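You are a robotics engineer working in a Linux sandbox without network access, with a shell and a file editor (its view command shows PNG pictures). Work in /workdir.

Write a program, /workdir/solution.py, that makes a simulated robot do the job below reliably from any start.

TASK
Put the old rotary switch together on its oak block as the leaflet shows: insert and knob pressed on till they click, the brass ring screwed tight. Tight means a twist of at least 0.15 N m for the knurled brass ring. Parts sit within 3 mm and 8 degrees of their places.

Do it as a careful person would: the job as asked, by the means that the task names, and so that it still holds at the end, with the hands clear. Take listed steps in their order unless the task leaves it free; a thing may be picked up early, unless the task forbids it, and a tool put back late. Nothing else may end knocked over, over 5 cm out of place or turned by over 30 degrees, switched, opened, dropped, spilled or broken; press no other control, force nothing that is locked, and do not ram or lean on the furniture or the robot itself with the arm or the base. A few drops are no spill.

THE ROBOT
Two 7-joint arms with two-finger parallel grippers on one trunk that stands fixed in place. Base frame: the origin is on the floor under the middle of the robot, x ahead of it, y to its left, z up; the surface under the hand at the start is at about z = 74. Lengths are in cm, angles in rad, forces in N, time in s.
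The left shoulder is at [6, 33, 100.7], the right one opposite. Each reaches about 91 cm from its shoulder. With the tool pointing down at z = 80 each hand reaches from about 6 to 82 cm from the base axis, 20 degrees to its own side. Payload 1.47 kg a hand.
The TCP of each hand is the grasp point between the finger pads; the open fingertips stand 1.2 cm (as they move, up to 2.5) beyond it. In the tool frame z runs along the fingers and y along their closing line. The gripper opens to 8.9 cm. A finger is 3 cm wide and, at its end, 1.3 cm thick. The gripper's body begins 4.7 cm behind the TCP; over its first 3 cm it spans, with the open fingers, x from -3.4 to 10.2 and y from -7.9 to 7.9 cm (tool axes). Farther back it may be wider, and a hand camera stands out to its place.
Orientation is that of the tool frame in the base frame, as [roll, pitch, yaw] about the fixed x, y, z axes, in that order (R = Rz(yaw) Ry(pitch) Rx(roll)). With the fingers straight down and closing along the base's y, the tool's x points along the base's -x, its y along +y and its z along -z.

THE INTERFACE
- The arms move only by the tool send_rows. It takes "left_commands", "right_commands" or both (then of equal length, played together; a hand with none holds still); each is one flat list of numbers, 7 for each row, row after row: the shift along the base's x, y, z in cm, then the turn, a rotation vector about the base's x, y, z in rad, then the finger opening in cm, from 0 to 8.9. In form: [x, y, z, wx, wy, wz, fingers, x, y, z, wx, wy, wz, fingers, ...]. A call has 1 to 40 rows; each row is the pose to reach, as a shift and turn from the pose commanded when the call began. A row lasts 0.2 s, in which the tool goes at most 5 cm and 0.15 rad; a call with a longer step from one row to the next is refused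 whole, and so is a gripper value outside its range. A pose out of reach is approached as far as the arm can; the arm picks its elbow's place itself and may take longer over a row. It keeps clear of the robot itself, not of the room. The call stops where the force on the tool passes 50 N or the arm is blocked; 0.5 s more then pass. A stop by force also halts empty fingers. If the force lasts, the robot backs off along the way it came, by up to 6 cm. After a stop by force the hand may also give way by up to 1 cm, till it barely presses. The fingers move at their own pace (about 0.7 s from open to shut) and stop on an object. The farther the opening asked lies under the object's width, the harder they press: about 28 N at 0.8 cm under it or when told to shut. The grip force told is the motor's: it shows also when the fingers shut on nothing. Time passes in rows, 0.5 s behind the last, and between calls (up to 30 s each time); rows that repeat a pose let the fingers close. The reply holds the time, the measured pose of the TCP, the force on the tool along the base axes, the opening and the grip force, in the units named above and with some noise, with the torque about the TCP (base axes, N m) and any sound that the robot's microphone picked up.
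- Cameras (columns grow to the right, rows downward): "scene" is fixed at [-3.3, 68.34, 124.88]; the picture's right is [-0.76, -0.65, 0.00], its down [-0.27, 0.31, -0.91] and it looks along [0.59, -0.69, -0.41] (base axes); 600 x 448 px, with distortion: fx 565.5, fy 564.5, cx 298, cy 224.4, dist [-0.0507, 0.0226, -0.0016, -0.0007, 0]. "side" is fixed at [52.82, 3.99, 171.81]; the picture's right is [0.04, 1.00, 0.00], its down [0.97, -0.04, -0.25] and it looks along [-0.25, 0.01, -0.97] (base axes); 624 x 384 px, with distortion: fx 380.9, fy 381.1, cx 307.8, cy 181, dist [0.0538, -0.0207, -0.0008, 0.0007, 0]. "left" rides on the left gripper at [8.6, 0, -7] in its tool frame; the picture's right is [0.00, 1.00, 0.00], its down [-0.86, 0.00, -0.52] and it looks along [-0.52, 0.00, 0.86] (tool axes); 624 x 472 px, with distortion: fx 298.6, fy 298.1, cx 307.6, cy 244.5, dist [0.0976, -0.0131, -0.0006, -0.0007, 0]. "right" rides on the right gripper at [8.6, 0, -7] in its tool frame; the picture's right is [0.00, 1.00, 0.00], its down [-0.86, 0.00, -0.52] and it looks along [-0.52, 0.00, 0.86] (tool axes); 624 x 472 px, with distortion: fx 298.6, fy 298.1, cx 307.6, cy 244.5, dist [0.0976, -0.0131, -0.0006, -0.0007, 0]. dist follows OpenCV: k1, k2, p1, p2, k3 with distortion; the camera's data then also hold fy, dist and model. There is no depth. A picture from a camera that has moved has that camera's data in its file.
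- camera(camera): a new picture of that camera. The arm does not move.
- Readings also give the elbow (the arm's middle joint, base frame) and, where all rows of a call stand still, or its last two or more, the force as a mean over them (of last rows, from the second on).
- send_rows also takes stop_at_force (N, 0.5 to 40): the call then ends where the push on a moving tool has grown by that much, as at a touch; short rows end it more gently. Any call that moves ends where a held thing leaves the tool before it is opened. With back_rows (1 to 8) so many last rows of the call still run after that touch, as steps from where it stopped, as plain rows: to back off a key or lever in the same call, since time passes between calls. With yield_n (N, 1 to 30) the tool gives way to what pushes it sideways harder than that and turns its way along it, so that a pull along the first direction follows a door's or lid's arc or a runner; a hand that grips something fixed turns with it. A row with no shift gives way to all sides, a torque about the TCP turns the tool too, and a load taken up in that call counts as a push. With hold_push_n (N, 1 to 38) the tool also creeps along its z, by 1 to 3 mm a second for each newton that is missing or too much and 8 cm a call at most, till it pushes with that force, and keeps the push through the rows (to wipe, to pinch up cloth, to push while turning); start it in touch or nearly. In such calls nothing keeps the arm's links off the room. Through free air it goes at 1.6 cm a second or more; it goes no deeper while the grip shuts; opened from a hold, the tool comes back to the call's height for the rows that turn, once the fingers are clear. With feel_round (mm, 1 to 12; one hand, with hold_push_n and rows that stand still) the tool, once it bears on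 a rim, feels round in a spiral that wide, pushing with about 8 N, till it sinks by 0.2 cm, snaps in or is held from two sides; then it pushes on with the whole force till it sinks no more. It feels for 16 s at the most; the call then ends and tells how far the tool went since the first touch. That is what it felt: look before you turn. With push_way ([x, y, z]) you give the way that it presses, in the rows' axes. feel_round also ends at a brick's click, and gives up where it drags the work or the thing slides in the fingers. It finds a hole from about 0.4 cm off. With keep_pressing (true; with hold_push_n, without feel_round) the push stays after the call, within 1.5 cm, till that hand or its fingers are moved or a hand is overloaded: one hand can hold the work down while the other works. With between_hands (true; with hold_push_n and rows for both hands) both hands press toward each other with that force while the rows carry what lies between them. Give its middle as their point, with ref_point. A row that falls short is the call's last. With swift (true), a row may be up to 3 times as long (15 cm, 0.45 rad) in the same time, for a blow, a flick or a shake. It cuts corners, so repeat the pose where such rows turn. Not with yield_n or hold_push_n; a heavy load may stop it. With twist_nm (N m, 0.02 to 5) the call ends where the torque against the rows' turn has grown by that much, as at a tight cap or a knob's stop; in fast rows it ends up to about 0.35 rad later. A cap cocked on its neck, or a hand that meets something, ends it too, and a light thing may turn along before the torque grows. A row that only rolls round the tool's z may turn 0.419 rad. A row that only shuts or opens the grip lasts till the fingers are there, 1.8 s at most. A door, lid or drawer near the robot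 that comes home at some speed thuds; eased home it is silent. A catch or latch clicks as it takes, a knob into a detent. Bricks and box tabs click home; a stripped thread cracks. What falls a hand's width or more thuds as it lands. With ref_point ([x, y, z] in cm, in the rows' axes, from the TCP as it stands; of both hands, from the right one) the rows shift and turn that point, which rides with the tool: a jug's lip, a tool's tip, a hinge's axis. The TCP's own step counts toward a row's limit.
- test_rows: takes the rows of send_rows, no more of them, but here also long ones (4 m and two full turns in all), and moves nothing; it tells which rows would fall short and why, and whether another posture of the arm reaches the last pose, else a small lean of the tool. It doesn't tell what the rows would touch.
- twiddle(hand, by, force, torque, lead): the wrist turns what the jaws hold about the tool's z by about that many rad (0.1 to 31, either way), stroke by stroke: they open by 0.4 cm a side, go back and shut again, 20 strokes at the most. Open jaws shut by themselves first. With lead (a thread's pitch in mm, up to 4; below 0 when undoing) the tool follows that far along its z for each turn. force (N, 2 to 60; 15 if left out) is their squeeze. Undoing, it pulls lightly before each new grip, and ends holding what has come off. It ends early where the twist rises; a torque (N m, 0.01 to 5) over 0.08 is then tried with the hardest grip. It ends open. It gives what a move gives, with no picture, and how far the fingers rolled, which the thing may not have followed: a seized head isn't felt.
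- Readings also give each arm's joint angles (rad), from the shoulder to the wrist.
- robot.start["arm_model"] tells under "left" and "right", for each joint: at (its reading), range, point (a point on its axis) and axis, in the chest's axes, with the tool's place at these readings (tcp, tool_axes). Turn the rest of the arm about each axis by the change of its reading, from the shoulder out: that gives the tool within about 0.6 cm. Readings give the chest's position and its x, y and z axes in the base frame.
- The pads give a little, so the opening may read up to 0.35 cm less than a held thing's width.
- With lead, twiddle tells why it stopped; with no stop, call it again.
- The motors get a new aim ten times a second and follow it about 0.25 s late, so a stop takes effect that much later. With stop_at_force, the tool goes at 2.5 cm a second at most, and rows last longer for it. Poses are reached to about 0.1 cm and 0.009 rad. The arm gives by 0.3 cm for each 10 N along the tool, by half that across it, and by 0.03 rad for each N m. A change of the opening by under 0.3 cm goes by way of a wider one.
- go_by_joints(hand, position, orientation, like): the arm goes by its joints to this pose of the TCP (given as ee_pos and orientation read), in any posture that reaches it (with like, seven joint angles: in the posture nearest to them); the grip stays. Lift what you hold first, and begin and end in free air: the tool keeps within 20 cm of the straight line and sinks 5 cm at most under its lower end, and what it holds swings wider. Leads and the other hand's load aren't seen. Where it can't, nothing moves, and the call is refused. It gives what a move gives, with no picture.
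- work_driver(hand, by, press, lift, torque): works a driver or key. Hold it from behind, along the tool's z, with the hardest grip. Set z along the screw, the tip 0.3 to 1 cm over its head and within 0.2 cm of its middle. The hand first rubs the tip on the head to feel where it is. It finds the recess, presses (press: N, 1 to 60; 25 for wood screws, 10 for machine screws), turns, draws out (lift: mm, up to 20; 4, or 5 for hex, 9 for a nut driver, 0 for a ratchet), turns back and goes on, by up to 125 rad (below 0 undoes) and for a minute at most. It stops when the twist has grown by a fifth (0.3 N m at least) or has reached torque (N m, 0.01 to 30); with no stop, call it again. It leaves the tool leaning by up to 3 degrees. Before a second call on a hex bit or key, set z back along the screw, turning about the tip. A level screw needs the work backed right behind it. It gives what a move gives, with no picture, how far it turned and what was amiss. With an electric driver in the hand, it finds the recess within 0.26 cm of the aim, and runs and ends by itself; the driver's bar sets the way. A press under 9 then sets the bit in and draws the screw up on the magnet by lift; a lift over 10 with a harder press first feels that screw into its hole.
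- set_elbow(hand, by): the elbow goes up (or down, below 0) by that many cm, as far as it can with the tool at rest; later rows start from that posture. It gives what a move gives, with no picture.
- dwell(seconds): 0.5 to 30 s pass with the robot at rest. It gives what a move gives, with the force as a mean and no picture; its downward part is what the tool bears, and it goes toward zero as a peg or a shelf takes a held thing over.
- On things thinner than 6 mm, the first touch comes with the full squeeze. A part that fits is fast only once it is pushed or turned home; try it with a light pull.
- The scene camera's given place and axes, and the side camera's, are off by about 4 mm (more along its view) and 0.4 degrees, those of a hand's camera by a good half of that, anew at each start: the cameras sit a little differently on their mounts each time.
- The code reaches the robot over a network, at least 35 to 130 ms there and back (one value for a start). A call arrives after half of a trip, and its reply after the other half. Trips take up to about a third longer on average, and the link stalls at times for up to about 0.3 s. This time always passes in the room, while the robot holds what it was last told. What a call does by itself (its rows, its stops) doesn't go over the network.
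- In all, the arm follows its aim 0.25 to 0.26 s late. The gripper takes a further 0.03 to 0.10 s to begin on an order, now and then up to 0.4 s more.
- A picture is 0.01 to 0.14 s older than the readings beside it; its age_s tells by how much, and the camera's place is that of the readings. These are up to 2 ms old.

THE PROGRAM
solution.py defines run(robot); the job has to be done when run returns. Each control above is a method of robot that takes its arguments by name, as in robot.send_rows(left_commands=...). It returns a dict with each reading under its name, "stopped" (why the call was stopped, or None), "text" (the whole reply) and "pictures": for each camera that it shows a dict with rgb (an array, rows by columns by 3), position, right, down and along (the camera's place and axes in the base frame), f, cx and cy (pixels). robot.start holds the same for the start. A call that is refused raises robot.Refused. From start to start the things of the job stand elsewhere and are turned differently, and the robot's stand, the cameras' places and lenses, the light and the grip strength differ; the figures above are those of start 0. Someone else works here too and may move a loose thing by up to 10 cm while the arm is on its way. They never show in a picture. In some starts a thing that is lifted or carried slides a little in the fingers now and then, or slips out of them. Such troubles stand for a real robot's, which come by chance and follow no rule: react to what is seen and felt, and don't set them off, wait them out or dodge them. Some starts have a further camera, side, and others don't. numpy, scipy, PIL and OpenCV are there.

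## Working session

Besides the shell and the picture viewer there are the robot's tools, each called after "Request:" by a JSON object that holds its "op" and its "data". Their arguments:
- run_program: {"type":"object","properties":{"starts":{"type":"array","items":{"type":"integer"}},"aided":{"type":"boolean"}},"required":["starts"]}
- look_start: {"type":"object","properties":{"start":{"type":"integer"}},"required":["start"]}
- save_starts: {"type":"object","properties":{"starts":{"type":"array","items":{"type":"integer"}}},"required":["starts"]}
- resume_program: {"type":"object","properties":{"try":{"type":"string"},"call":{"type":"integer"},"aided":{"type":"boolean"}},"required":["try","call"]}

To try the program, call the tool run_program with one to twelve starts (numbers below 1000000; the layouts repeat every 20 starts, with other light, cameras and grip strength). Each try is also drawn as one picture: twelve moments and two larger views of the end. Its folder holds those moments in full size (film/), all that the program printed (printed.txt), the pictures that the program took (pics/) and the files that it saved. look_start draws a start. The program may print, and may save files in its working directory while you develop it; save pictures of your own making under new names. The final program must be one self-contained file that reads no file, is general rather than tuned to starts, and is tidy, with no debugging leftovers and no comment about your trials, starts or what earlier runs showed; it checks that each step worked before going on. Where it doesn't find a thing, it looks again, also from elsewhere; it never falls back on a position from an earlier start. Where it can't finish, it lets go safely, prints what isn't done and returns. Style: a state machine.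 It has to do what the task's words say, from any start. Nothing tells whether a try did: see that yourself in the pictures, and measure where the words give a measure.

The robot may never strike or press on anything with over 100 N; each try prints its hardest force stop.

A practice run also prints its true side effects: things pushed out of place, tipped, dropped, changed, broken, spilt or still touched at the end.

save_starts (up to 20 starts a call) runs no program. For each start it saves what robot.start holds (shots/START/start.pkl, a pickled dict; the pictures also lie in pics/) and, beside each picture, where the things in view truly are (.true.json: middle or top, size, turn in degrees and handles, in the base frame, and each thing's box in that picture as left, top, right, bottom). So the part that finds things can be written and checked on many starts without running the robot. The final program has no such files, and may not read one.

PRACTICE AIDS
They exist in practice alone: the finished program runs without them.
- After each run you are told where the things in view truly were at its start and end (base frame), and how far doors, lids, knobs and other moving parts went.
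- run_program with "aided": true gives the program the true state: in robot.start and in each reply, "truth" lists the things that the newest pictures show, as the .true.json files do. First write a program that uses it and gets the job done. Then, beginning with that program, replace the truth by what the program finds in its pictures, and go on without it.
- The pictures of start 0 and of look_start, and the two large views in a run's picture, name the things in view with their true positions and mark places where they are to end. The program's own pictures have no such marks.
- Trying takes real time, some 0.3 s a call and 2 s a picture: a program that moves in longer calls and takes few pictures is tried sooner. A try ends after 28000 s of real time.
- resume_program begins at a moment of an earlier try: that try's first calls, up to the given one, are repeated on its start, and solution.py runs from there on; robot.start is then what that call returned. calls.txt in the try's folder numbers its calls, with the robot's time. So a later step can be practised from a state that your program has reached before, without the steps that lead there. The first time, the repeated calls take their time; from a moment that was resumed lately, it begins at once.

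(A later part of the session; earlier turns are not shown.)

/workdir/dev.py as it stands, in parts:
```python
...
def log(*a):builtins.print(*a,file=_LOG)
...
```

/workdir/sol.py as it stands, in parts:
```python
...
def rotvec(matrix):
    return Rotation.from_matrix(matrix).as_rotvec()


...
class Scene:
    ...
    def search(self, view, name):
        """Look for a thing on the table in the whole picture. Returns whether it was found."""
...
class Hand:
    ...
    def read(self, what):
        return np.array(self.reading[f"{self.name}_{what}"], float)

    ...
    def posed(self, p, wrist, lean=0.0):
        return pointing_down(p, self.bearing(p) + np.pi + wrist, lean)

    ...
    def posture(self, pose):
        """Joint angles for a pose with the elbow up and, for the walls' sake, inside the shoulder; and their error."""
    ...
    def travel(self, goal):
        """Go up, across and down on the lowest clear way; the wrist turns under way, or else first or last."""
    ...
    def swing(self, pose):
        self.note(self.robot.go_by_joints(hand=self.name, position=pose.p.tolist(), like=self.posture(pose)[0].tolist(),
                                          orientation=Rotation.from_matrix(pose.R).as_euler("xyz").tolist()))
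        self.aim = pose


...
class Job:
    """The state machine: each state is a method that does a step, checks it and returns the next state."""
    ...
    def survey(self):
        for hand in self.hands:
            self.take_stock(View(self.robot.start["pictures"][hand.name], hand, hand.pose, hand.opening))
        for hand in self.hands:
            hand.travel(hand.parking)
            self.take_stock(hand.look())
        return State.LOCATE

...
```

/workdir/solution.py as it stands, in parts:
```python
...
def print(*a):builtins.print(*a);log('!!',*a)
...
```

Request:
{"op": "run_program", "data": {"starts": [100,101,103,108,109,110,112,115,116,117,118,119], "aided": true}}

```text
start 100: the program ran to its end; ended at 1734 s after 991 calls; force stops 0; side effects: none; picture: runs/034_start100/film.png
truly, at the start (base frame, cm): oak switch block middle [35.3, 6.5, 75.5], turned -89.0 degrees; round switch cover middle [47.0, -7.0, 75.3], turned -103.0 degrees; porcelain switch insert middle [27.0, 9.2, 76.4], turned 18.0 degrees; knurled brass ring middle [42.3, 6.8, 74.4], turned -22.0 degrees; cream wing knob middle [46.7, -18.6, 75.2], turned 126.0 degrees; switch leaflet middle [70.2, 11.7, 87.3], turned -81.0 degrees
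truly, at the end (base frame, cm): oak switch block middle [35.3, 6.5, 75.5], turned -89.0 degrees; round switch cover middle [52.0, 3.4, 75.3], turned 148.0 degrees; porcelain switch insert middle [35.3, 10.8, 78.5], turned 92.0 degrees; knurled brass ring middle [42.3, 6.8, 74.4], turned -22.0 degrees; cream wing knob middle [46.7, -18.6, 75.2], turned 126.0 degrees; two-hole fuse cover middle [35.0, 56.0, 75.8], turned -8.0 degrees; porcelain fuse cap middle [49.0, 59.0, 75.6], turned 90.0 degrees
insert: it found no way there; nothing moved
cover: dropped on purpose
cover: the fingers did not close on the cover
cover: the cover is nowhere to be seen
cover: the cover is not between the fingers
cover: it found no way there; nothing moved
Not done: cover, ring, screw, knob, check
sounds {'heard': 1, 'snap': 1} real 1782 sim 1734.0 pics 161

start 101: the program ran to its end; ended at 1710 s after 986 calls; force stops 0; side effects: none; picture: runs/034_start101/film.png
truly, at the start (base frame, cm): oak switch block middle [42.5, -4.0, 75.5], turned -29.0 degrees; round switch cover middle [41.9, -17.8, 75.3], turned -92.0 degrees; porcelain switch insert middle [38.7, 8.3, 76.4], turned -94.0 degrees; knurled brass ring middle [30.0, -0.1, 74.4], turned 71.0 degrees; cream wing knob middle [30.9, -14.9, 75.2], turned 178.0 degrees; switch leaflet middle [68.9, 8.2, 87.3], turned -94.0 degrees; oil can middle [85.0, -37.0, 83.3], turned -100.0 degrees
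truly, at the end (base frame, cm): oak switch block middle [42.3, -3.8, 75.5], turned -38.0 degrees; round switch cover middle [38.9, -1.2, 77.4], turned -168.0 degrees; porcelain switch insert middle [38.9, -1.1, 78.5], turned -37.0 degrees; knurled brass ring middle [38.9, -1.1, 79.2], turned -122.0 degrees; cream wing knob middle [41.9, -9.4, 74.8], turned 134.0 degrees; two-hole fuse cover middle [35.0, 56.0, 75.8], turned -8.0 degrees
insert: dropped on purpose
cover: it found no way there; nothing moved
ring: the ring is not between the fingers
ring: dropped on purpose
knob: dropped on purpose
knob: it found no way there; nothing moved
knob: it found no way there; nothing moved
knob: it found no way there; nothing moved
knob: it found no way there; nothing moved
knob: the knob is nowhere to be seen
knob: dropped on purpose
Not done: knob, check
sounds {'heard': 1, 'snap': 1} real 1699 sim 1709.6 pics 189

start 103: the program ran to its end; ended at 1633 s after 982 calls; force stops 0; side effects: none; picture: runs/034_start103/film.png
truly, at the start (base frame, cm): oak switch block middle [51.4, -7.1, 75.5], turned -14.0 degrees; round switch cover middle [56.9, 6.7, 75.3], turned 157.0 degrees; porcelain switch insert middle [58.6, 24.4, 76.4], turned 143.0 degrees; knurled brass ring middle [31.3, 29.7, 74.4], turned -167.0 degrees; cream wing knob middle [37.6, -15.4, 75.2], turned -56.0 degrees; switch leaflet middle [75.5, 7.5, 87.3], turned -88.0 degrees
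truly, at the end (base frame, cm): oak switch block middle [51.1, -7.1, 75.5], turned -19.0 degrees; round switch cover middle [47.1, -5.7, 77.4], turned 8.0 degrees; porcelain switch insert middle [47.1, -5.7, 78.5], turned -20.0 degrees; knurled brass ring middle [47.1, -5.7, 79.2], turned -60.0 degrees; cream wing knob middle [47.5, -25.9, 75.2], turned 164.0 degrees; two-hole fuse cover middle [40.0, 56.0, 75.8], turned -8.0 degrees; porcelain fuse cap middle [54.0, 59.0, 75.6], turned 90.0 degrees
insert: dropped on purpose
cover: dropped on purpose
ring: dropped on purpose
ring: the ring slides over its thread, so it is upside down
screw: the ring is not between the fingers
screw: the block is not in sight
knob: dropped on purpose
knob: the pictures of the block disagree
knob: the pictures of the block disagree
knob: the pictures of the block disagree
knob: the pictures of the block disagree
knob: the pictures of the block disagree
knob: the pictures of the block disagree
knob: the pictures of the block disagree
knob: the pictures of the block disagree
knob: the pictures of the block disagree
knob: the pictures of the block disagree
knob: the pictures of the block disagree
knob: the pictures of the block disagree
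knob: the pictures of the block disagree
Not done: knob, check
sounds {'heard': 1, 'snap': 1} real 1875 sim 1632.6 pics 230

start 108: the program ran to its end; ended at 1547 s after 1013 calls; force stops 0; side effects: none; picture: runs/034_start108/film.png
truly, at the start (base frame, cm): oak switch block middle [38.9, -19.6, 75.5], turned 52.0 degrees; round switch cover middle [46.6, 1.2, 75.3], turned 136.0 degrees; porcelain switch insert middle [38.3, 13.8, 76.4], turned -161.0 degrees; knurled brass ring middle [57.4, 21.6, 74.4], turned -32.0 degrees; cream wing knob middle [38.7, 0.2, 75.2], turned -114.0 degrees; switch leaflet middle [72.6, 8.3, 87.3], turned -87.0 degrees
truly, at the end (base frame, cm): oak switch block middle [39.0, -19.6, 75.5], turned 44.0 degrees; round switch cover middle [35.8, -22.6, 77.4], turned 64.0 degrees; porcelain switch insert middle [35.9, -22.6, 78.5], turned 44.0 degrees; knurled brass ring middle [35.9, -22.6, 79.2], turned -118.0 degrees; cream wing knob middle [28.9, -10.0, 74.8], turned -156.0 degrees; two-hole fuse cover middle [40.0, 61.0, 75.8], turned -8.0 degrees
insert: stopped (right hand): the arm was blocked; the commanded pose is now the measured one
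insert: the insert is not between the fingers
insert: it found no way there; nothing moved
cover: it found no way there; nothing moved
cover: it found no way there; nothing moved
ring: stopped in row 5 (right hand): the held thing left the tool; the commanded pose is now the measured one
ring: stopped in row 1 (right hand): the held thing left the tool; the commanded pose is now the measured one
ring: it found no way there; nothing moved
knob: dropped on purpose
knob: it found no way there; nothing moved
knob: it found no way there; nothing moved
knob: it found no way there; nothing moved
knob: the knob is nowhere to be seen
knob: the knob is not in sight
knob: the knob is not in sight
Not done: knob, check
sounds {'heard': 1, 'snap': 1} real 1661 sim 1547.3 pics 210

start 109: the program ran to its end; ended at 1247 s after 718 calls; force stops 0; side effects: none; picture: runs/034_start109/film.png
truly, at the start (base frame, cm): oak switch block middle [53.3, 4.1, 75.5], turned -139.0 degrees; round switch cover middle [39.1, -5.8, 75.3], turned -75.0 degrees; porcelain switch insert middle [37.2, 3.8, 76.4], turned 124.0 degrees; knurled brass ring middle [31.4, -11.6, 74.4], turned -177.0 degrees; cream wing knob middle [30.7, -0.3, 75.2], turned 97.0 degrees; switch leaflet middle [74.5, -8.2, 87.3], turned -95.0 degrees
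truly, at the end (base frame, cm): oak switch block middle [52.9, 4.0, 75.5], turned -146.0 degrees; round switch cover middle [56.5, 6.4, 77.4], turned 132.0 degrees; porcelain switch insert middle [56.5, 6.4, 78.5], turned 33.0 degrees; knurled brass ring middle [56.5, 6.4, 79.2], turned -37.0 degrees; cream wing knob middle [41.1, -26.4, 75.2], turned -57.0 degrees; two-hole fuse cover middle [40.0, 51.0, 75.8], turned -8.0 degrees
insert: dropped on purpose
cover: dropped on purpose
ring: it found no way there; nothing moved
knob: it found no way there; nothing moved
knob: dropped on purpose
knob: the pictures of the block disagree
knob: the pictures of the block disagree
knob: the pictures of the block disagree
knob: the pictures of the block disagree
knob: the pictures of the block disagree
knob: the pictures of the block disagree
knob: the pictures of the block disagree
knob: the pictures of the block disagree
knob: the pictures of the block disagree
knob: the pictures of the block disagree
knob: the pictures of the block disagree
knob: the pictures of the block disagree
Not done: knob, check
sounds {'heard': 3, 'snap': 2, 'pop': 1} real 1553 sim 1247.3 pics 179

start 110: the program ran to its end; ended at 1691 s after 955 calls; force stops 0; side effects: switch cover is still touched; picture: runs/034_start110/film.png
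truly, at the start (base frame, cm): oak switch block middle [35.2, -3.7, 75.5], turned 163.0 degrees; round switch cover middle [28.5, -18.2, 75.3], turned 52.0 degrees; porcelain switch insert middle [52.9, 12.6, 76.4], turned 77.0 degrees; knurled brass ring middle [44.9, -18.7, 74.4], turned 39.0 degrees; cream wing knob middle [52.2, -18.3, 75.2], turned 146.0 degrees; switch leaflet middle [71.0, -4.8, 87.3], turned -86.0 degrees
truly, at the end (base frame, cm): oak switch block middle [35.1, -3.7, 75.5], turned 163.0 degrees; round switch cover middle [45.9, 0.9, 84.8], turned 89.0 degrees; porcelain switch insert middle [39.2, -4.9, 78.5], turned -17.0 degrees; knurled brass ring middle [44.9, -18.7, 74.4], turned 39.0 degrees; cream wing knob middle [52.2, -18.3, 75.2], turned 146.0 degrees; switch leaflet middle [71.0, -4.8, 87.3], turned -86.0 degrees
insert: the insert is not between the fingers
insert: dropped on purpose
insert: stopped (right hand): the held thing left the tool; the commanded pose is now the measured one
cover: dropped on purpose
cover: stopped (right hand): the held thing left the tool; the commanded pose is now the measured one
cover: it found no way there; nothing moved
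cover: stopped in row 16 (right hand): the held thing left the tool; the commanded pose is now the measured one
cover: stopped in row 5 (right hand): the held thing left the tool; the commanded pose is now the measured one
cover: it found no way there; nothing moved
cover: it found no way there; nothing moved
cover: it found no way there; nothing moved
cover: it found no way there; nothing moved
letting go: it found no way there; nothing moved
letting go: it found no way there; nothing moved
letting go: it found no way there; nothing moved
Not done: cover, ring, screw, knob, check
sounds {'heard': 1, 'snap': 1} real 1781 sim 1679.2 pics 126

start 112: the program ran to its end; ended at 1672 s after 929 calls; force stops 2, the hardest at 50 N; side effects: switch knob is still touched; picture: runs/034_start112/film.png
truly, at the start (base frame, cm): oak switch block middle [41.3, -16.4, 75.5], turned 61.0 degrees; round switch cover middle [48.2, -33.2, 75.3], turned 60.0 degrees; porcelain switch insert middle [55.4, -13.4, 76.4], turned 7.0 degrees; knurled brass ring middle [58.0, -4.2, 74.4], turned -102.0 degrees; cream wing knob middle [52.2, -5.6, 75.2], turned 131.0 degrees
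truly, at the end (base frame, cm): oak switch block middle [34.1, 16.2, 75.5], turned 124.0 degrees; round switch cover middle [36.1, 11.9, 78.5], turned 45.0 degrees; porcelain switch insert middle [36.1, 11.9, 79.6], turned 123.0 degrees; knurled brass ring middle [36.1, 11.9, 80.2], turned 175.0 degrees; cream wing knob middle [36.1, 11.9, 82.1], turned -58.0 degrees; two-hole fuse cover middle [45.0, 46.0, 75.8], turned -8.0 degrees; switch leaflet middle [75.0, -6.9, 87.3], turned -92.0 degrees; porcelain fuse cap middle [59.0, 49.0, 75.6], turned 90.0 degrees
insert: dropped on purpose
cover: dropped on purpose
ring: stopped (right hand): the held thing left the tool; the commanded pose is now the measured one
knob: it found no way there; nothing moved
knob: it found no way there; nothing moved
knob: the block is not in sight
knob: it does not sit in its place
knob: the block is not under the hand
knob: the block is nowhere to be seen
knob: the block is nowhere to be seen
letting go: found no footing for the knob
letting go: stopped in row 3 (right hand): the force on the tool passed its limit at 50 N (the readings are from after the stop); the commanded pose is now the measured one
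letting go: stopped in row 3 (right hand): the force on the tool passed its limit at 50 N (the readings are from after the stop); the commanded pose is now the measured one
Not done: knob, check
sounds {'heard': 4, 'thud': 1, 'snap': 2, 'pop': 1} real 2271 sim 1672.1 pics 195

start 115: the program ran to its end; ended at 1345 s after 737 calls; force stops 0; side effects: none; picture: runs/034_start115/film.png
truly, at the start (base frame, cm): oak switch block middle [43.5, 20.3, 75.5], turned -145.0 degrees; round switch cover middle [50.5, 0.1, 75.3], turned -108.0 degrees; porcelain switch insert middle [28.7, -0.9, 76.4], turned 119.0 degrees; knurled brass ring middle [26.1, 15.3, 74.4], turned -115.0 degrees; cream wing knob middle [35.4, -12.1, 75.2], turned -101.0 degrees; switch leaflet middle [70.0, 2.9, 87.3], turned -90.0 degrees
truly, at the end (base frame, cm): oak switch block middle [43.5, 20.3, 75.5], turned -145.0 degrees; round switch cover middle [42.6, -10.9, 75.3], turned 113.0 degrees; porcelain switch insert middle [47.0, 22.7, 78.5], turned 35.0 degrees; knurled brass ring middle [26.1, 15.3, 74.4], turned -115.0 degrees; cream wing knob middle [35.4, -12.1, 75.2], turned -101.0 degrees; two-hole fuse cover middle [35.0, 56.0, 75.8], turned -8.0 degrees; porcelain fuse cap middle [49.0, 59.0, 75.6], turned 90.0 degrees
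insert: dropped on purpose
cover: dropped on purpose
cover: it found no way there; nothing moved
Not done: cover, ring, screw, knob, check
sounds {'heard': 1, 'snap': 1} real 1564 sim 1345.2 pics 120

start 116: the program ran to its end; ended at 703 s after 438 calls; force stops 0; side effects: none; picture: runs/034_start116/film.png
truly, at the start (base frame, cm): oak switch block middle [33.1, 1.2, 75.5], turned -99.0 degrees; round switch cover middle [38.1, -18.9, 75.3], turned -172.0 degrees; porcelain switch insert middle [47.3, 8.0, 76.4], turned 35.0 degrees; knurled brass ring middle [32.2, 13.0, 74.4], turned 149.0 degrees; cream wing knob middle [42.1, -11.0, 75.2], turned 124.0 degrees; switch leaflet middle [69.9, -1.0, 87.3], turned -83.0 degrees; oil can middle [85.0, -46.9, 83.3], turned -100.0 degrees; two-hole fuse cover middle [35.0, 46.0, 75.8], turned -8.0 degrees; porcelain fuse cap middle [49.0, 49.0, 75.6], turned 90.0 degrees
truly, at the end (base frame, cm): oak switch block middle [33.1, 1.1, 75.5], turned -99.0 degrees; round switch cover middle [33.8, 5.3, 77.4], turned -145.0 degrees; porcelain switch insert middle [33.8, 5.4, 78.5], turned 81.0 degrees; knurled brass ring middle [38.4, 7.4, 74.4], turned 141.0 degrees; cream wing knob middle [42.1, -11.0, 75.2], turned 124.0 degrees; two-hole fuse cover middle [35.0, 46.0, 75.8], turned -8.0 degrees; porcelain fuse cap middle [49.0, 49.0, 75.6], turned 90.0 degrees; slate fuse board middle [39.0, 67.0, 77.1], turned -92.0 degrees
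insert: it found no way there; nothing moved
cover: it found no way there; nothing moved
ring: dropped on purpose
ring: the ring is not between the fingers
ring: the ring is not between the fingers
ring: the ring is not between the fingers
ring: the ring is not between the fingers
ring: the ring is not between the fingers
ring: the ring is not between the fingers
ring: the ring is not between the fingers
ring: the ring is not between the fingers
ring: the ring is not between the fingers
ring: the ring is not between the fingers
ring: the ring is not between the fingers
ring: the ring is not between the fingers
ring: the ring is not between the fingers
Not done: ring, screw, knob, check
sounds {'heard': 1, 'snap': 1} real 812 sim 702.6 pics 115

start 117: the program ran to its end; ended at 649 s after 398 calls; force stops 0; side effects: none; picture: runs/034_start117/film.png
truly, at the start (base frame, cm): oak switch block middle [54.5, -13.3, 75.5], turned -26.0 degrees; round switch cover middle [39.6, -32.5, 75.3], turned -102.0 degrees; porcelain switch insert middle [53.0, 3.7, 76.4], turned -1.0 degrees; knurled brass ring middle [39.1, 6.5, 74.4], turned 97.0 degrees; cream wing knob middle [39.1, -8.2, 75.2], turned 145.0 degrees
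truly, at the end (base frame, cm): oak switch block middle [54.5, -13.3, 75.5], turned -26.0 degrees; round switch cover middle [50.6, -11.4, 77.4], turned -75.0 degrees; porcelain switch insert middle [50.6, -11.4, 78.5], turned -26.0 degrees; knurled brass ring middle [8.4, -13.9, 5.9], turned 43.0 degrees; cream wing knob middle [39.1, -8.2, 75.2], turned 145.0 degrees; two-hole fuse cover middle [45.0, 46.0, 75.8], turned -8.0 degrees; porcelain fuse cap middle [59.0, 49.0, 75.6], turned 90.0 degrees
insert: it found no way there; nothing moved
cover: it found no way there; nothing moved
ring: dropped on purpose
ring: the ring is nowhere to be seen
ring: the ring is nowhere to be seen
Not done: ring, screw, knob, check
sounds {'heard': 2, 'snap': 1, 'thud': 1} real 733 sim 649.4 pics 84

start 118: the program ran to its end; ended at 376 s after 222 calls; force stops 0; side effects: switch ring is still touched; picture: runs/034_start118/film.png
truly, at the start (base frame, cm): oak switch block middle [43.5, -15.7, 75.5], turned 73.0 degrees; round switch cover middle [31.7, -15.2, 75.3], turned 77.0 degrees; porcelain switch insert middle [37.5, 23.5, 76.4], turned 135.0 degrees; knurled brass ring middle [35.0, 7.9, 74.4], turned 155.0 degrees; cream wing knob middle [47.5, 8.3, 75.2], turned 3.0 degrees; switch leaflet middle [69.5, -2.7, 87.3], turned -94.0 degrees; oil can middle [85.0, -36.9, 83.3], turned -100.0 degrees
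truly, at the end (base frame, cm): oak switch block middle [43.5, -15.8, 75.5], turned 73.0 degrees; round switch cover middle [42.3, -19.9, 77.4], turned -17.0 degrees; porcelain switch insert middle [42.2, -19.9, 78.5], turned 73.0 degrees; knurled brass ring middle [32.0, -6.8, 84.8], turned -85.0 degrees; cream wing knob middle [47.5, 8.3, 75.2], turned 3.0 degrees; two-hole fuse cover middle [35.0, 56.0, 75.8], turned -8.0 degrees; switch leaflet middle [69.5, -2.7, 87.3], turned -94.0 degrees; porcelain fuse cap middle [49.0, 59.0, 75.6], turned 90.0 degrees
insert: it found no way there; nothing moved
cover: the cover is not between the fingers
cover: it found no way there; nothing moved
ring: dropped on purpose
ring: it found no way there; nothing moved
ring: it found no way there; nothing moved
ring: it found no way there; nothing moved
ring: it found no way there; nothing moved
ring: it found no way there; nothing moved
ring: it found no way there; nothing moved
ring: it found no way there; nothing moved
ring: it found no way there; nothing moved
ring: it found no way there; nothing moved
ring: it found no way there; nothing moved
ring: it found no way there; nothing moved
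ring: it found no way there; nothing moved
ring: it found no way there; nothing moved
letting go: it found no way there; nothing moved
letting go: it found no way there; nothing moved
letting go: it found no way there; nothing moved
Not done: ring, screw, knob, check
sounds {'heard': 1, 'snap': 1} real 487 sim 339.9 pics 43

start 119: the program ran to its end; ended at 693 s after 412 calls; force stops 0; side effects: switch knob is still touched; picture: runs/034_start119/film.png
truly, at the start (base frame, cm): oak switch block middle [43.6, -5.2, 75.5], turned -84.0 degrees; round switch cover middle [53.0, -3.5, 75.3], turned 0.0 degrees; porcelain switch insert middle [42.1, 11.8, 76.4], turned -132.0 degrees; knurled brass ring middle [56.2, -13.0, 74.4], turned 71.0 degrees; cream wing knob middle [32.3, -14.5, 75.2], turned 156.0 degrees; switch leaflet middle [73.2, -10.6, 87.3], turned -90.0 degrees; two-hole fuse cover middle [40.0, 46.0, 75.8], turned -8.0 degrees
truly, at the end (base frame, cm): oak switch block middle [43.8, -4.4, 75.5], turned -93.0 degrees; round switch cover middle [43.9, -0.1, 77.4], turned -142.0 degrees; porcelain switch insert middle [44.0, -0.1, 78.5], turned 88.0 degrees; knurled brass ring middle [44.0, -0.1, 79.2], turned 25.0 degrees; cream wing knob middle [33.3, 1.0, 85.3], turned -52.0 degrees; two-hole fuse cover middle [40.0, 46.0, 75.8], turned -8.0 degrees; porcelain fuse cap middle [54.0, 49.0, 75.6], turned 90.0 degrees; switch leaflet middle [73.2, -10.6, 87.3], turned -90.0 degrees; slate fuse board middle [44.0, 67.0, 77.1], turned -92.0 degrees
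insert: dropped on purpose
cover: dropped on purpose
ring: it found no way there; nothing moved
knob: dropped on purpose
knob: dropped on purpose
knob: it found no way there; nothing moved
knob: it found no way there; nothing moved
knob: it found no way there; nothing moved
knob: it found no way there; nothing moved
knob: it found no way there; nothing moved
knob: it found no way there; nothing moved
knob: it found no way there; nothing moved
knob: it found no way there; nothing moved
knob: it found no way there; nothing moved
knob: it found no way there; nothing moved
knob: it found no way there; nothing moved
knob: it found no way there; nothing moved
letting go: it found no way there; nothing moved
letting go: it found no way there; nothing moved
letting go: it found no way there; nothing moved
Not done: knob, check
sounds {'heard': 1, 'snap': 1} real 871 sim 666.1 pics 71
```

```bash
cd /workdir && for s in 100 109 116 117 118 119 108; do echo "== $s"; grep -B3 -m2 'found no way' runs/034_start$s/log.txt | cut -c1-130; done; ls runs/034_start118; tail -5 runs/034_start118/calls.txt
```

```text
== 100
  [55] r swing<travel [30.02, 2.27, 85.97] y167 F[0.4, 0.4, -0.5] Tz0.02 o4.56 g27 E[8, -29, 130] j1.5 block=[35.22, 10.8, 74.0]/-
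  [57] r swing<travel [33.13, -4.58, 85.99] y-170 F[-0.5, 0.4, -1.3] Tz-0.01 o4.56 g27 E[3, -32, 130] j1.1 block=[35.22, 10.8, 74.
  [58] r swing<travel [36.15, -11.37, 85.92] y-147 F[0.5, -0.5, -0.8] Tz0.01 o4.56 g27 E[2, -31, 130] j0.8 block=[35.22, 10.8, 74.
!! insert: it found no way there; nothing moved
--
  [1522] r move<rise [51.37, 1.26, 86.02] y-131 F[-0.3, 0.5, 0.8] Tz0.0 o5.36 g26 E[21, -26, 126] j0.2 block=[35.22, 10.8, 74.0]/-
== LOCATE cover clicks 1 turns 0.00
== SET_DOWN cover clicks 1 turns 0.00
!! cover: it found no way there; nothing moved
== 109
== LOCATE ring clicks 1 turns 0.00
DROP ring free 0.81
  [243] l swing<travel [36.63, -11.18, 86.03] y-162 F[0.5, -0.6, -0.5] Tz0.01 o2.53 g28 E[12, 20, 127] j1.8 block=[56.65, 6.82, 74
!! ring: it found no way there; nothing moved
--
  [444] l swing<travel [35.45, 3.81, 86.06] y-116 F[-1.3, -0.7, 0.1] Tz0.01 o0.99 g28 E[10, 28, 130] j2.2 block=[56.46, 6.4, 74.0]
  [445] l swing<travel [40.2, 7.92, 86.01] y-150 F[-0.3, -0.1, 0.2] Tz0.01 o0.99 g28 E[9, 30, 130] j1.9 block=[56.46, 6.4, 74.0]/-
  [447] l swing<travel [44.93, 11.99, 85.99] y176 F[-0.6, 0.0, -0.9] Tz-0.02 o0.99 g28 E[8, 32, 130] j2.1 block=[56.46, 6.4, 74.0]
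!! knob: it found no way there; nothing moved
== 116
DROP insert free 0.83
  [55] r swing<travel [43.76, 0.17, 86.03] y-75 F[-0.1, 0.4, -0.2] Tz0.01 o4.56 g28 E[15, -27, 129] j-1.5 block=[33.77, 5.45, 74.0
  [57] r swing<travel [40.06, -7.68, 85.93] y-131 F[-0.4, -0.1, -1.0] Tz-0.01 o4.56 g28 E[7, -31, 131] j-1.3 block=[33.77, 5.45, 7
!! insert: it found no way there; nothing moved
--
  [97] r swing<travel [39.41, -11.34, 85.99] y132 F[0.0, 0.6, -0.3] Tz0.02 o5.4 g27 E[8, -31, 130] j1.7 block=[33.77, 5.35, 74.0]/
  [98] r swing<travel [40.76, -3.68, 85.98] y165 F[-0.4, 0.3, 0.1] Tz-0.02 o5.4 g28 E[10, -29, 130] j1.7 block=[33.77, 5.35, 74.0]
  [100] r swing<travel [42.21, 3.94, 85.97] y-163 F[-0.6, -0.3, -0.4] Tz0.03 o5.4 g28 E[13, -26, 129] j1.8 block=[33.77, 5.35, 74.
!! cover: it found no way there; nothing moved
== 117
  [53] r move<rise [52.93, 3.69, 92.35] y106 F[0.4, 0.0, 0.6] Tz0.02 o4.54 g28 E[20, -22, 125] j2.0 block=[50.64, -11.42, 74.0]/-2
  [54] r swing<travel [48.93, 9.63, 92.35] y146 F[0.1, 1.0, -1.1] Tz0.03 o4.54 g28 E[17, -19, 124] j1.7 block=[50.64, -11.42, 74.0
  [56] r swing<travel [44.81, 15.51, 92.29] y-174 F[-0.7, -0.2, -0.7] Tz0.02 o4.54 g28 E[13, -21, 127] j1.8 block=[50.64, -11.42, 
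!! insert: it found no way there; nothing moved
--
DROP cover free 1.17
  [93] r swing<travel [41.32, -25.32, 86.01] y115 F[0.2, 0.1, -0.3] Tz0.02 o5.32 g28 E[5, -31, 131] j1.9 block=[50.64, -11.42, 74.
  [95] r swing<travel [43.23, -18.23, 86.04] y158 F[-0.5, 0.1, 0.3] Tz0.0 o5.32 g28 E[5, -32, 130] j2.2 block=[50.64, -11.42, 74.0
!! cover: it found no way there; nothing moved
== 118
DROP insert free 1.31
  [67] l move<rise [37.52, 23.58, 92.42] y62 F[-0.5, -0.3, -0.9] Tz0.0 o4.54 g28 E[-2, 31, 129] j-1.9 block=[42.24, -19.81, 74.0]/
  [69] l swing<travel [37.11, 20.91, 92.3] y103 F[0.4, -0.8, -0.9] Tz0.0 o4.54 g28 E[-5, 31, 128] j-1.7 block=[42.24, -19.81, 74.0
!! insert: it found no way there; nothing moved
--
DROP cover free 0.85
  [157] l swing<travel [30.99, -10.12, 86.06] y-173 F[-0.1, 0.1, -0.2] Tz-0.02 o5.42 g28 E[10, 23, 129] j1.6 block=[42.24, -19.91,
  [159] l swing<travel [35.87, -4.18, 86.04] y156 F[-0.1, 0.2, -0.3] Tz0.01 o5.42 g28 E[10, 28, 130] j1.5 block=[42.24, -19.91, 74
!! cover: it found no way there; nothing moved
== 119
  [313] r swing<travel [51.79, -4.49, 86.02] y-64 F[0.4, -0.6, 0.2] Tz-0.03 o2.58 g28 E[20, -27, 126] j-1.8 block=[43.33, -0.82, 7
  [315] r swing<travel [47.34, 3.87, 86.0] y-82 F[-0.2, 0.1, 0.0] Tz0.01 o2.58 g28 E[17, -25, 127] j-1.9 block=[43.33, -0.82, 74.0
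  [317] r swing<travel [42.86, 12.32, 86.05] y-101 F[-0.8, -0.4, 0.1] Tz-0.01 o2.58 g28 E[16, -23, 127] j-2.4 block=[43.33, -0.82,
!! ring: it found no way there; nothing moved
--
== SET_DOWN knob clicks 1 turns 6.25
  [645] r swing<travel [39.23, 14.01, 85.95] y-53 F[0.0, -0.3, 0.0] Tz0.01 o3.99 g28 E[16, -17, 124] j-1.1 block=[44.03, -0.11, 74
  [647] r swing<travel [36.85, 13.27, 85.98] y-94 F[0.7, -0.4, 0.1] Tz0.03 o3.99 g28 E[14, -22, 128] j-0.8 block=[44.03, -0.11, 74
!! knob: it found no way there; nothing moved
== 108
DROP insert free 1.09
  [112] r swing<travel [43.43, 6.69, 86.04] y-64 F[-0.2, 0.6, 0.0] Tz-0.01 o4.57 g28 E[17, -24, 127] j-1.7 block=[36.25, -22.99, 7
  [114] r swing<travel [41.65, 2.16, 85.97] y-104 F[-0.4, -0.5, -0.5] Tz0.0 o4.57 g28 E[12, -28, 129] j-2.0 block=[36.25, -22.99, 
!! insert: it found no way there; nothing moved
--
DROP cover free 1.21
  [153] r swing<travel [44.32, 1.32, 86.0] y-69 F[0.5, 0.5, -0.7] Tz-0.01 o5.27 g28 E[16, -26, 128] j-1.7 block=[36.25, -22.99, 74
  [155] r swing<travel [42.05, 1.44, 85.96] y-105 F[1.1, -0.3, 0.0] Tz-0.01 o5.23 g28 E[12, -28, 129] j-2.2 block=[36.25, -22.99, 
!! cover: it found no way there; nothing moved
calls.txt
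film
film.png
log.txt
pics
printed.txt
solution.py
v000.pkl
v001.pkl
v002.pkl
v003.pkl
v004.pkl
v005.pkl
v006.pkl
v007.pkl
v008.pkl
v009.pkl
v010.pkl
v011.pkl
v012.pkl
v013.pkl
v014.pkl
v015.pkl
v016.pkl
v017.pkl
v018.pkl
v019.pkl
v020.pkl
v021.pkl
v022.pkl
v023.pkl
v024.pkl
v025.pkl
v026.pkl
v027.pkl
v028.pkl
v029.pkl
v030.pkl
v031.pkl
v032.pkl
v033.pkl
v034.pkl
v035.pkl
v036.pkl
v037.pkl
v038.pkl
v039.pkl
v040.pkl
v041.pkl
v042.pkl
200 330.9 s go_by_joints
201 332.7 s go_by_joints
202 334.1 s send_rows
203 338.6 s go_by_joints
204 339.9 s send_rows
```

```bash
cd /workdir && cat > xl.py <<'E'

def run(robot):
    J=Job(robot);J.survey()
    np.set_printoptions(precision=2,suppress=True,linewidth=200)
    H=J.hands[1]
    for p in ([38,-10,90],[45,5,90]):
      for wrist in (0,0.7,1.4,2.1,-1.4):
        for leans in ((0.3,0.5,0.7,0.9,1.1,1.3),(-0.3,-0.5,-0.7)):
            H.refused=[]
            H.travel(H.posed(p,wrist,0))
            for lean in leans:
                q=H.posed(p,wrist,lean);j,e=H.posture(q)
                if e>0.1:print(p,wrist,lean,'noik',j,round(e,2));break
                try:
                    H.swing(q);d=abs(H.read('joint angles')-j).max()
                    if d>0.15 or lean==leans[-1]:print(p,wrist,lean,'ok',j,round(d,2))
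                except robot.Refused as r:
                    w=np.r_[q.p-H.aim.p,rotvec(q.R@H.aim.R.T)]
                    t=robot.test_rows(right_commands=[float(x) for k in (.5,1) for x in (*(w*k),8.0)])
                    print(p,wrist,lean,'REFUSED',j,t['text'][:400]);break
E
cat sol.py xl.py > solution.py
```

```text
(no output)
```

Request:
{"op": "run_program", "data": {"starts": [3], "aided": true}}

```text
start 3: the program ran to its end; ended at 224 s after 149 calls; force stops 0; side effects: none; picture: runs/035_start3/film.png
truly, at the start (base frame, cm): oak switch block middle [51.4, -7.1, 75.5], turned -14.0 degrees; round switch cover middle [56.9, 6.7, 75.3], turned 157.0 degrees; porcelain switch insert middle [58.6, 24.4, 76.4], turned 143.0 degrees; knurled brass ring middle [31.3, 29.7, 74.4], turned -167.0 degrees; cream wing knob middle [37.6, -15.4, 75.2], turned -56.0 degrees; porcelain fuse cap middle [54.0, 59.0, 75.6], turned 90.0 degrees; two-hole fuse cover middle [40.0, 56.0, 75.8], turned -8.0 degrees; switch leaflet middle [75.4, 7.6, 87.3], turned -88.0 degrees
truly, at the end (base frame, cm): oak switch block middle [51.4, -7.1, 75.5], turned -14.0 degrees; round switch cover middle [56.9, 6.7, 75.3], turned 157.0 degrees; porcelain switch insert middle [58.6, 24.4, 76.4], turned 143.0 degrees; knurled brass ring middle [31.3, 29.7, 74.4], turned -167.0 degrees; cream wing knob middle [37.6, -15.4, 75.2], turned -56.0 degrees; switch leaflet middle [75.4, 7.6, 87.3], turned -88.0 degrees; two-hole fuse cover middle [40.0, 56.0, 75.8], turned -8.0 degrees; porcelain fuse cap middle [54.0, 59.0, 75.6], turned 90.0 degrees
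[38, -10, 90] 0 1.3 noik [ 0.62  0.49 -0.    3.01 -0.   -1.66  0.  ] 0.1
[38, -10, 90] 0 -0.7 ok [ 0.62  0.41 -0.    1.73 -0.    1.71  0.  ] 0.02
[38, -10, 90] 0.7 1.3 ok [-0.18 -0.14  0.29  2.82  1.78  1.21 -2.67] 0.08
[38, -10, 90] 0.7 -0.3 ok [ 0.72  0.02 -0.    2.19 -0.18  1.18 -0.52] 0.28
[38, -10, 90] 0.7 -0.7 ok [ 0.82  0.31 -0.    1.88 -0.32  1.59 -0.4 ] 0.02
[38, -10, 90] 1.4 0.9 ok [ 0.24  0.03 -0.06  2.38  0.92  1.25 -2.39] 0.16
[38, -10, 90] 1.4 1.3 ok [ 0.24  0.28 -0.21  2.28  1.11  1.6  -2.64] 0.03
[38, -10, 90] 1.4 -0.5 ok [ 0.86 -0.02  0.    2.29 -0.51  1.14 -0.88] 0.24
[38, -10, 90] 1.4 -0.7 ok [ 0.95  0.08 -0.    2.22 -0.63  1.29 -0.75] 0.02
[38, -10, 90] 2.1 1.3 ok [ 0.22  0.64 -0.01  1.69  0.66  1.96 -2.66] 0.04
[38, -10, 90] 2.1 -0.7 ok [ 0.43 -0.25  0.46  2.61 -0.87  0.77 -1.18] 0.04
[38, -10, 90] -1.4 0.9 ok [ 1.06  0.03 -0.    2.38 -0.92  1.24  2.39] 0.19
[38, -10, 90] -1.4 1.1 noik [-0.93 -2.76  1.01  2.29  1.35  1.95  0.77] 0.84
[38, -10, 90] -1.4 -0.7 ok [ 0.34  0.08 -0.04  2.22  0.63  1.29  0.75] 0.04
[45, 5, 90] 0 1.3 ok [ 0.77  0.54 -0.    2.56 -0.   -1.26  0.  ] 0.01
[45, 5, 90] 0 -0.7 noik [ 0.77  1.19 -0.    0.4   0.    2.24  0.  ] 0.45
[45, 5, 90] 0.7 1.3 ok [ 0.46  0.24 -0.    2.34  1.92  1.05 -2.6 ] 0.04
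[45, 5, 90] 0.7 -0.7 ok [ 0.94  0.89 -0.    0.96 -0.35  1.9  -0.54] 0.03
[45, 5, 90] 1.4 1.3 ok [ 0.34  0.61 -0.    1.77  1.2   1.55 -2.42] 0.05
[45, 5, 90] 1.4 -0.7 ok [ 1.03  0.52 -0.    1.61 -0.64  1.39 -0.9 ] 0.0
[45, 5, 90] 2.1 1.3 ok [ 0.42  1.3  -0.    0.56  0.92  2.26 -2.23] 0.06
[45, 5, 90] 2.1 -0.7 ok [ 0.97  0.23 -0.    2.09 -0.97  0.84 -1.22] 0.08
[45, 5, 90] -1.4 1.3 ok [ 1.2   0.61 -0.    1.77 -1.2   1.55  2.42] 0.03
[45, 5, 90] -1.4 -0.7 ok [ 0.52  0.52 -0.    1.61  0.64  1.39  0.9 ] 0.04
```

```bash
cd /workdir && cat > ev.py <<'E'
import sys,re
run=sys.argv[1];a=int(sys.argv[2]) if len(sys.argv)>2 else 0;b=int(sys.argv[3]) if len(sys.argv)>3 else 10**9
pat=re.compile(r'^(!!|DROP|== (REGRIP|SET_DOWN|DRAG|GRASP|ALIGN|INSPECT|CALIB))|search_anyhow|grip<(regrip|set_down)|move<(regrip|set_down|drag)')
last=None
for i,l in enumerate(open(f'runs/{run}/log.txt')):
    if a<=i<b and pat.search(l):
        l=re.sub(r' E\[[^]]*\] j\S+','',l.strip());l=re.sub(r'block=\S+ \S+ \S+','',l);l=re.sub(r'clicks.*','',l);l=re.sub(r' Tz\S+','',l).replace(', ',',')
        l=re.sub(r'stopped in row (\d+) \(\w+ hand\): the (\w+).*',r'STOP\1:\2',l)
        print(i,l[:190])
E
python ev.py 034_start115 | head -70
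```

```text
28 == CALIBRATE insert 
45 == GRASP insert 
60 DROP insert free 0.61
66 !! insert: dropped on purpose
87 FIT search_anyhow insert 0.27 <[47.38,-9.55,74.45] -1.9>
88 FIT search_anyhow insert 0.16 <[47.91,-9.14,78.7] 14.5>
89 FIT search_anyhow insert 0.97 <[46.81,-8.53,76.84] 109.9>
90 FIT search_anyhow insert 0.41 <[46.39,-8.3,76.5] -179.8>
91 FIT search_anyhow insert 0.3 <[46.74,-8.7,75.84] 80.0>
92 FIT search_anyhow insert 0.44 <[47.3,-8.48,76.92] -36.3>
93 FIT search_anyhow insert 0.31 <[47.07,-9.61,75.29] 34.2>
94 FIT search_anyhow insert 0.31 <[48.52,-9.02,76.67] -54.1>
95 SEE search_anyhow insert True [0.97,0.44,0.41] <[46.81,-8.53,76.84] 109.9>  err=[-1.39,1.57,4.84]/-2
96 == GRASP insert 
98 == REGRIP insert 
99 [92] l grip<regrip [51.83,-7.9,85.24] y-157 F[0.6,-0.3,0.3] o5.76 g0  insert=[48.2,-10.1,72.0]/112/122
102 [100] l move<regrip [47.57,-9.44,77.73] y132 F[-0.3,0.5,0.0] o5.76 g0  insert=[48.2,-10.1,72.0]/112/122 inhand=[3.06,-0.04,4.93]
103 [102] l grip<regrip [47.58,-9.43,77.74] y132 F[-0.1,0.3,0.4] o4.56 g28  insert=[48.2,-10.1,72.0]/114/122 inhand=[3.07,-0.03,4.94]
107 == SET_DOWN insert 
112 [116] l move<set_down [32.14,-0.32,78.82] y-174 F[-0.1,0.4,-0.9] o4.56 g28  insert=[34.4,-0.1,76.2]/17/33 inhand=[-1.46,0.0,3.14]
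113 [119] l move<set_down [31.91,0.14,76.48] y-175 F[0.2,0.1,-0.7] o4.56 g28  insert=[34.2,0.3,73.8]/17/33 inhand=[-1.51,0.06,3.19] | STOP15:force
114 [120] l grip<set_down [31.91,0.14,76.48] y-175 F[-0.2,-0.1,0.1] o6.55 g0  insert=[32.8,0.1,74.0]/14/0 inhand=[-1.9,0.13,1.82]
132 FIT search_anyhow insert 0.92 <[32.77,0.09,74.03] -1.3>
133 FIT search_anyhow insert 0.27 <[33.44,0.22,78.87] 5.7>
134 FIT search_anyhow insert 0.91 <[32.77,0.09,74.04] 178.4>
135 FIT search_anyhow insert 0.45 <[33.62,-0.81,76.47] 42.3>
136 FIT search_anyhow insert 0.43 <[32.54,-0.27,75.05] 177.5>
137 FIT search_anyhow insert 0.45 <[32.24,1.31,76.29] 168.2>
138 FIT search_anyhow insert 0.44 <[32.87,-0.21,74.77] 69.5>
139 FIT search_anyhow insert 0.4 <[33.72,0.3,76.51] 161.6>
140 SEE search_anyhow insert True [0.92,0.91,0.45] <[32.77,0.09,74.0] -1.3>  err=[-0.03,-0.01,0.0]/-15
141 == GRASP insert 
155 == ALIGN insert 
180 == INSPECT insert 
186 == GRASP cover 
207 DROP cover over -0.17
212 !! cover: dropped on purpose
232 FIT search_anyhow cover 0.66 <[32.86,17.16,74.79] -1.9>
233 FIT search_anyhow cover 0.95 <[32.85,17.26,76.69] -3.9>
234 FIT search_anyhow cover 0.95 <[32.85,17.26,76.69] -3.9>
235 FIT search_anyhow cover 0.64 <[32.67,17.27,75.0] 88.7>
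236 FIT search_anyhow cover 0.61 <[32.95,17.56,75.31] 64.2>
237 FIT search_anyhow cover 0.61 <[32.91,17.07,74.96] 34.5>
238 FIT search_anyhow cover 0.59 <[33.24,17.29,75.35] 178.7>
239 FIT search_anyhow cover 0.59 <[32.78,16.78,77.55] -85.9>
240 SEE search_anyhow cover True [0.92,0.92,0.66] <[32.85,17.26,76.69] -3.9>  err=[-0.05,-0.04,2.69]/87
241 == GRASP cover 
243 == REGRIP cover 
244 [236] l grip<regrip [36.77,19.75,85.24] y-142 F[-0.8,-0.3,0.5] o6.58 g0  cover=[32.9,17.3,74.0]/-91/180
248 [245] l move<regrip [33.58,16.74,77.54] y143 F[0.4,0.4,-0.1] o6.58 g0  cover=[32.9,17.3,74.0]/-91/180 inhand=[1.62,-0.04,3.27]
249 [246] l grip<regrip [33.58,16.74,77.55] y143 F[0.3,0.0,-0.2] o5.37 g28  cover=[32.9,17.3,74.0]/-91/180 inhand=[1.62,-0.04,3.28]
253 == SET_DOWN cover 
258 [260] l move<set_down [32.06,4.08,80.06] y-171 F[-0.1,0.3,-0.2] o5.37 g28  cover=[34.3,4.4,75.4]/-81/89 inhand=[-2.15,0.03,4.71]
259 [263] l move<set_down [32.01,3.99,77.55] y-171 F[-0.8,0.0,0.2] o5.37 g28  cover=[34.2,4.3,72.9]/-81/90 inhand=[-2.18,0.03,4.67] | STOP15:force
260 [264] l grip<set_down [32.01,4.0,77.55] y-171 F[0.7,0.3,-0.3] o7.34 g0  cover=[39.7,4.7,74.0]/-30/180
278 FIT search_anyhow cover 0.6 <[39.67,4.69,74.84] -5.7>
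279 FIT search_anyhow cover 0.92 <[39.71,4.75,76.73] -3.1>
280 FIT search_anyhow cover 0.57 <[39.68,4.46,75.04] 137.4>
281 FIT search_anyhow cover 0.63 <[39.81,4.82,75.0] -160.1>
282 FIT search_anyhow cover 0.92 <[39.71,4.75,76.73] -3.1>
283 FIT search_anyhow cover 0.58 <[39.47,4.35,77.69] -48.6>
284 FIT search_anyhow cover 0.57 <[39.38,4.75,75.12] -161.6>
285 FIT search_anyhow cover 0.57 <[39.79,5.14,75.59] 114.0>
286 SEE search_anyhow cover True [0.91,0.91,0.63] <[39.71,4.75,76.73] -3.1>  err=[0.01,0.05,2.73]/27
287 == GRASP cover 
289 == REGRIP cover 
290 [289] l grip<regrip [44.36,6.82,85.38] y-151 F[0.3,0.3,-0.1] o6.56 g0  cover=[39.7,4.7,74.0]/-30/180
293 [297] l move<regrip [40.18,5.45,77.52] y-119 F[0.4,0.0,0.0] o6.56 g0  cover=[39.7,4.7,74.0]/-30/180 inhand=[1.59,-0.04,3.27]
294 [298] l grip<regrip [40.18,5.45,77.53] y-119 F[-0.8,-1.0,0.6] o5.38 g28  cover=[39.7,4.7,74.0]/-30/180 inhand=[1.59,-0.04,3.27]
298 == SET_DOWN cover Traceback (most recent call last):
  File "/workdir/ev.py", line 9, in <module>
    print(i,l[:190])
    ~~~~~^^^^^^^^^^^
BrokenPipeError: [Errno 32] Broken pipe
```

```bash
cd /workdir && n=$(grep -n -m1 'knob: the block is not in sight' runs/034_start112/log.txt | cut -d: -f1); sed -n "$((n-32)),$((n+75))p" runs/034_start112/log.txt | grep -v 'swing<\|FIT search_any' | sed 's/ E\[[^]]*\] j[-0-9.]*//; s/, /,/g' | cut -c1-210
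```

```text
  [790] r move<rise [52.0,-0.03,79.13] y-145 F[-0.5,0.6,-0.9] Tz-0.02 o1.02 g28 block=[39.16,-20.01,74.0]/57/0 knob=[52.0,0.0,75.6]/35/0 inhand=[0.01,-0.03,3.53] 
  [791] r move<rise [51.99,-0.06,85.94] y-145 F[-0.4,0.4,0.2] Tz0.05 o1.02 g28 block=[39.16,-20.01,74.0]/57/0 knob=[52.0,-0.1,82.4]/35/0 inhand=[-0.02,0.03,3.54] 
== LOCATE knob clicks 1 turns 6.25
== ALIGN knob clicks 1 turns 6.25
  [798] r move<align [39.17,-19.96,86.77] y58 F[-0.2,-0.5,0.3] Tz-0.02 o1.02 g28 block=[39.16,-20.01,74.0]/57/0 knob=[39.2,-20.0,83.2]/-122/0 inhand=[0.01,-0.04,3.57] 
  LOOK v085 align<_align
  FIT measure_held knob 0.98 <[39.13,-20.0,83.22] -121.6>
  FIT measure_held knob 0.89 <[39.15,-20.01,83.25] -122.2>
  FIT measure_held knob 0.55 <[39.14,-20.01,82.49] -122.2>
  FIT measure_held knob 0.41 <[39.14,-20.01,82.51] -121.9>
  HELD <[0.05,0.01,3.55] 179.5>
  SEE follow block True [0.8] <[39.1,-20.15,74.0] 57.6>  err=[-0.06,-0.15,0.0]/1
  [800] r move<align [39.05,-20.12,84.97] y57 F[0.9,-0.2,-0.6] Tz-0.01 o1.02 g28 block=[39.16,-20.01,74.0]/57/0 knob=[39.1,-20.1,81.4]/-123/0 inhand=[-0.05,-0.03,3.57] 
  LOOK v086 align<_align
  FIT measure_held knob 0.98 <[39.02,-20.17,81.44] -122.9>
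  FIT measure_held knob 0.9 <[39.03,-20.18,81.51] -123.2>
  FIT measure_held knob 0.62 <[39.02,-20.17,80.92] -123.5>
  FIT measure_held knob 0.68 <[38.97,-20.14,79.77] -121.8>
  HELD <[0.05,0.01,3.53] 179.8>
  SEE follow block True [0.63,0.63,0.62] <[39.15,-19.99,74.0] 56.0>  err=[-0.01,0.02,0.0]/-1
  [802] r move<align [39.2,-19.98,84.95] y56 F[-0.4,0.1,-0.5] Tz0.02 o1.02 g28 block=[39.16,-20.01,74.0]/57/0 knob=[39.2,-20.0,81.4]/-124/0 inhand=[0.01,-0.01,3.55] 
== SEAT knob clicks 1 turns 6.25
  [806] r move<seat [39.21,-19.94,83.31] y56 F[0.6,0.7,-0.6] Tz-0.02 o1.02 g28 block=[39.16,-19.91,74.0]/57/0 knob=[39.2,-20.0,79.7]/-124/0 inhand=[0.05,-0.02,3.61] | heard: snap stopped in row 13 (right hand):
  [807] r grip<seat [39.21,-19.94,83.31] y56 F[-0.3,0.5,0.5] Tz-0.03 o2.57 g0 block=[39.16,-19.91,74.0]/57/0 knob=[39.2,-20.0,79.7]/-124/0 inhand=[0.05,-0.02,3.61] 
== INSPECT knob clicks 2 turns 6.25
  [808] r move<rise [39.17,-19.98,87.01] y56 F[-0.3,0.1,0.5] Tz0.0 o2.57 g0 block=[39.16,-19.91,74.0]/57/0 knob=[39.2,-20.0,79.7]/-124/0 
  LOOK v087 sight<inspect
  SEE follow block False [0.46,0.43,0.3]  
  SEE search block False [0.67,0.44,0.36]  
!! knob: the block is not in sight
== RECOVER knob clicks 2 turns 6.25
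  [816] r grip<back_off [39.16,-19.97,87.0] y56 F[-0.1,0.9,0.3] Tz-0.02 o4.1 g0 block=[39.16,-19.91,74.0]/57/0 knob=[39.2,-20.0,79.7]/-124/0 
== LOCATE knob clicks 2 turns 6.25
  LOOK v088 find<locate
  SEE search block True [0.72,0.68,0.6] <[43.8,-12.85,74.0] -122.7>  err=[4.64,7.06,-0.0]/0
== INSPECT knob clicks 2 turns 6.25
  LOOK v089 sight<inspect
  SEE follow block True [0.73,0.73,0.56] <[43.82,-12.8,74.0] -122.5>  err=[4.66,7.11,-0.0]/1
  SEE search_stack knob False [0.0,0.0,0.0]  
  LOOK v090 find<inspect
  [834] r grip<look_round [29.81,-10.62,104.61] y-9 F[0.3,-0.2,-0.1] Tz0.01 o8.85 g0 block=[39.16,-19.91,74.0]/57/0 knob=[39.2,-20.0,79.7]/-124/0 
  LOOK v091 look_round<find
  LOOK v092 look_round<find
  LOOK v093 look_round<find
  [850] r move<travel [45.5,-25.76,85.51] y128 F[0.2,0.5,0.1] Tz-0.04 o8.85 g0 block=[39.16,-19.91,74.0]/57/0 knob=[39.2,-20.0,79.7]/-124/0 
  LOOK v094 look_round<find
  SEE search_anyhow knob False [0.67,0.57,0.52]  
  [854] r grip<look_round [45.51,-25.77,85.52] y128 F[-0.2,0.2,-1.1] Tz0.03 o8.85 g0 block=[39.16,-19.91,74.0]/57/0 knob=[39.2,-20.0,79.7]/-124/0 
  [856] r move<rise [45.52,-25.86,85.97] y128 F[0.2,-0.1,0.3] Tz-0.02 o8.85 g0 block=[39.16,-19.91,74.0]/57/0 knob=[39.2,-20.0,79.7]/-124/0 
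  LOOK v095 look_round<find
  LOOK v096 look_round<find
  LOOK v097 look_round<find
  [867] r move<travel [32.6,-34.45,85.49] y118 F[-0.8,-0.3,-1.0] Tz-0.02 o8.85 g0 block=[39.16,-19.91,74.0]/57/0 knob=[39.2,-20.0,79.7]/-124/0 
  LOOK v098 look_round<find
  SEE search_anyhow knob False []  
  [868] r move<rise [32.58,-34.46,85.99] y118 F[0.4,0.2,0.1] Tz0.03 o8.85 g0 block=[39.16,-19.91,74.0]/57/0 knob=[39.2,-20.0,79.7]/-124/0 
  LOOK v099 find<inspect
  [877] l grip<look_round [25.99,38.98,105.0] y-163 F[0.1,0.5,-0.4] Tz0.05 o8.88 g0 block=[39.16,-19.91,74.0]/57/0 knob=[39.2,-20.0,79.7]/-124/0 
  [890] l move<travel [63.56,42.33,88.55] y128 F[0.1,0.6,0.2] Tz0.01 o8.88 g0 block=[39.16,-19.91,74.0]/57/0 knob=[39.2,-20.0,79.7]/-124/0 
  LOOK v100 look_round<find
  [892] l move<rise [63.38,42.51,98.66] y128 F[0.9,-1.1,0.1] Tz-0.02 o8.88 g0 block=[39.16,-19.91,74.0]/57/0 knob=[39.2,-20.0,79.7]/-124/0 
  LOOK v101 find<inspect
  [907] r grip<look_round [26.01,-39.0,104.97] y163 F[-0.3,-0.1,-0.1] Tz0.02 o8.85 g0 block=[39.16,-19.91,74.0]/57/0 knob=[39.2,-20.0,79.7]/-124/0 
```

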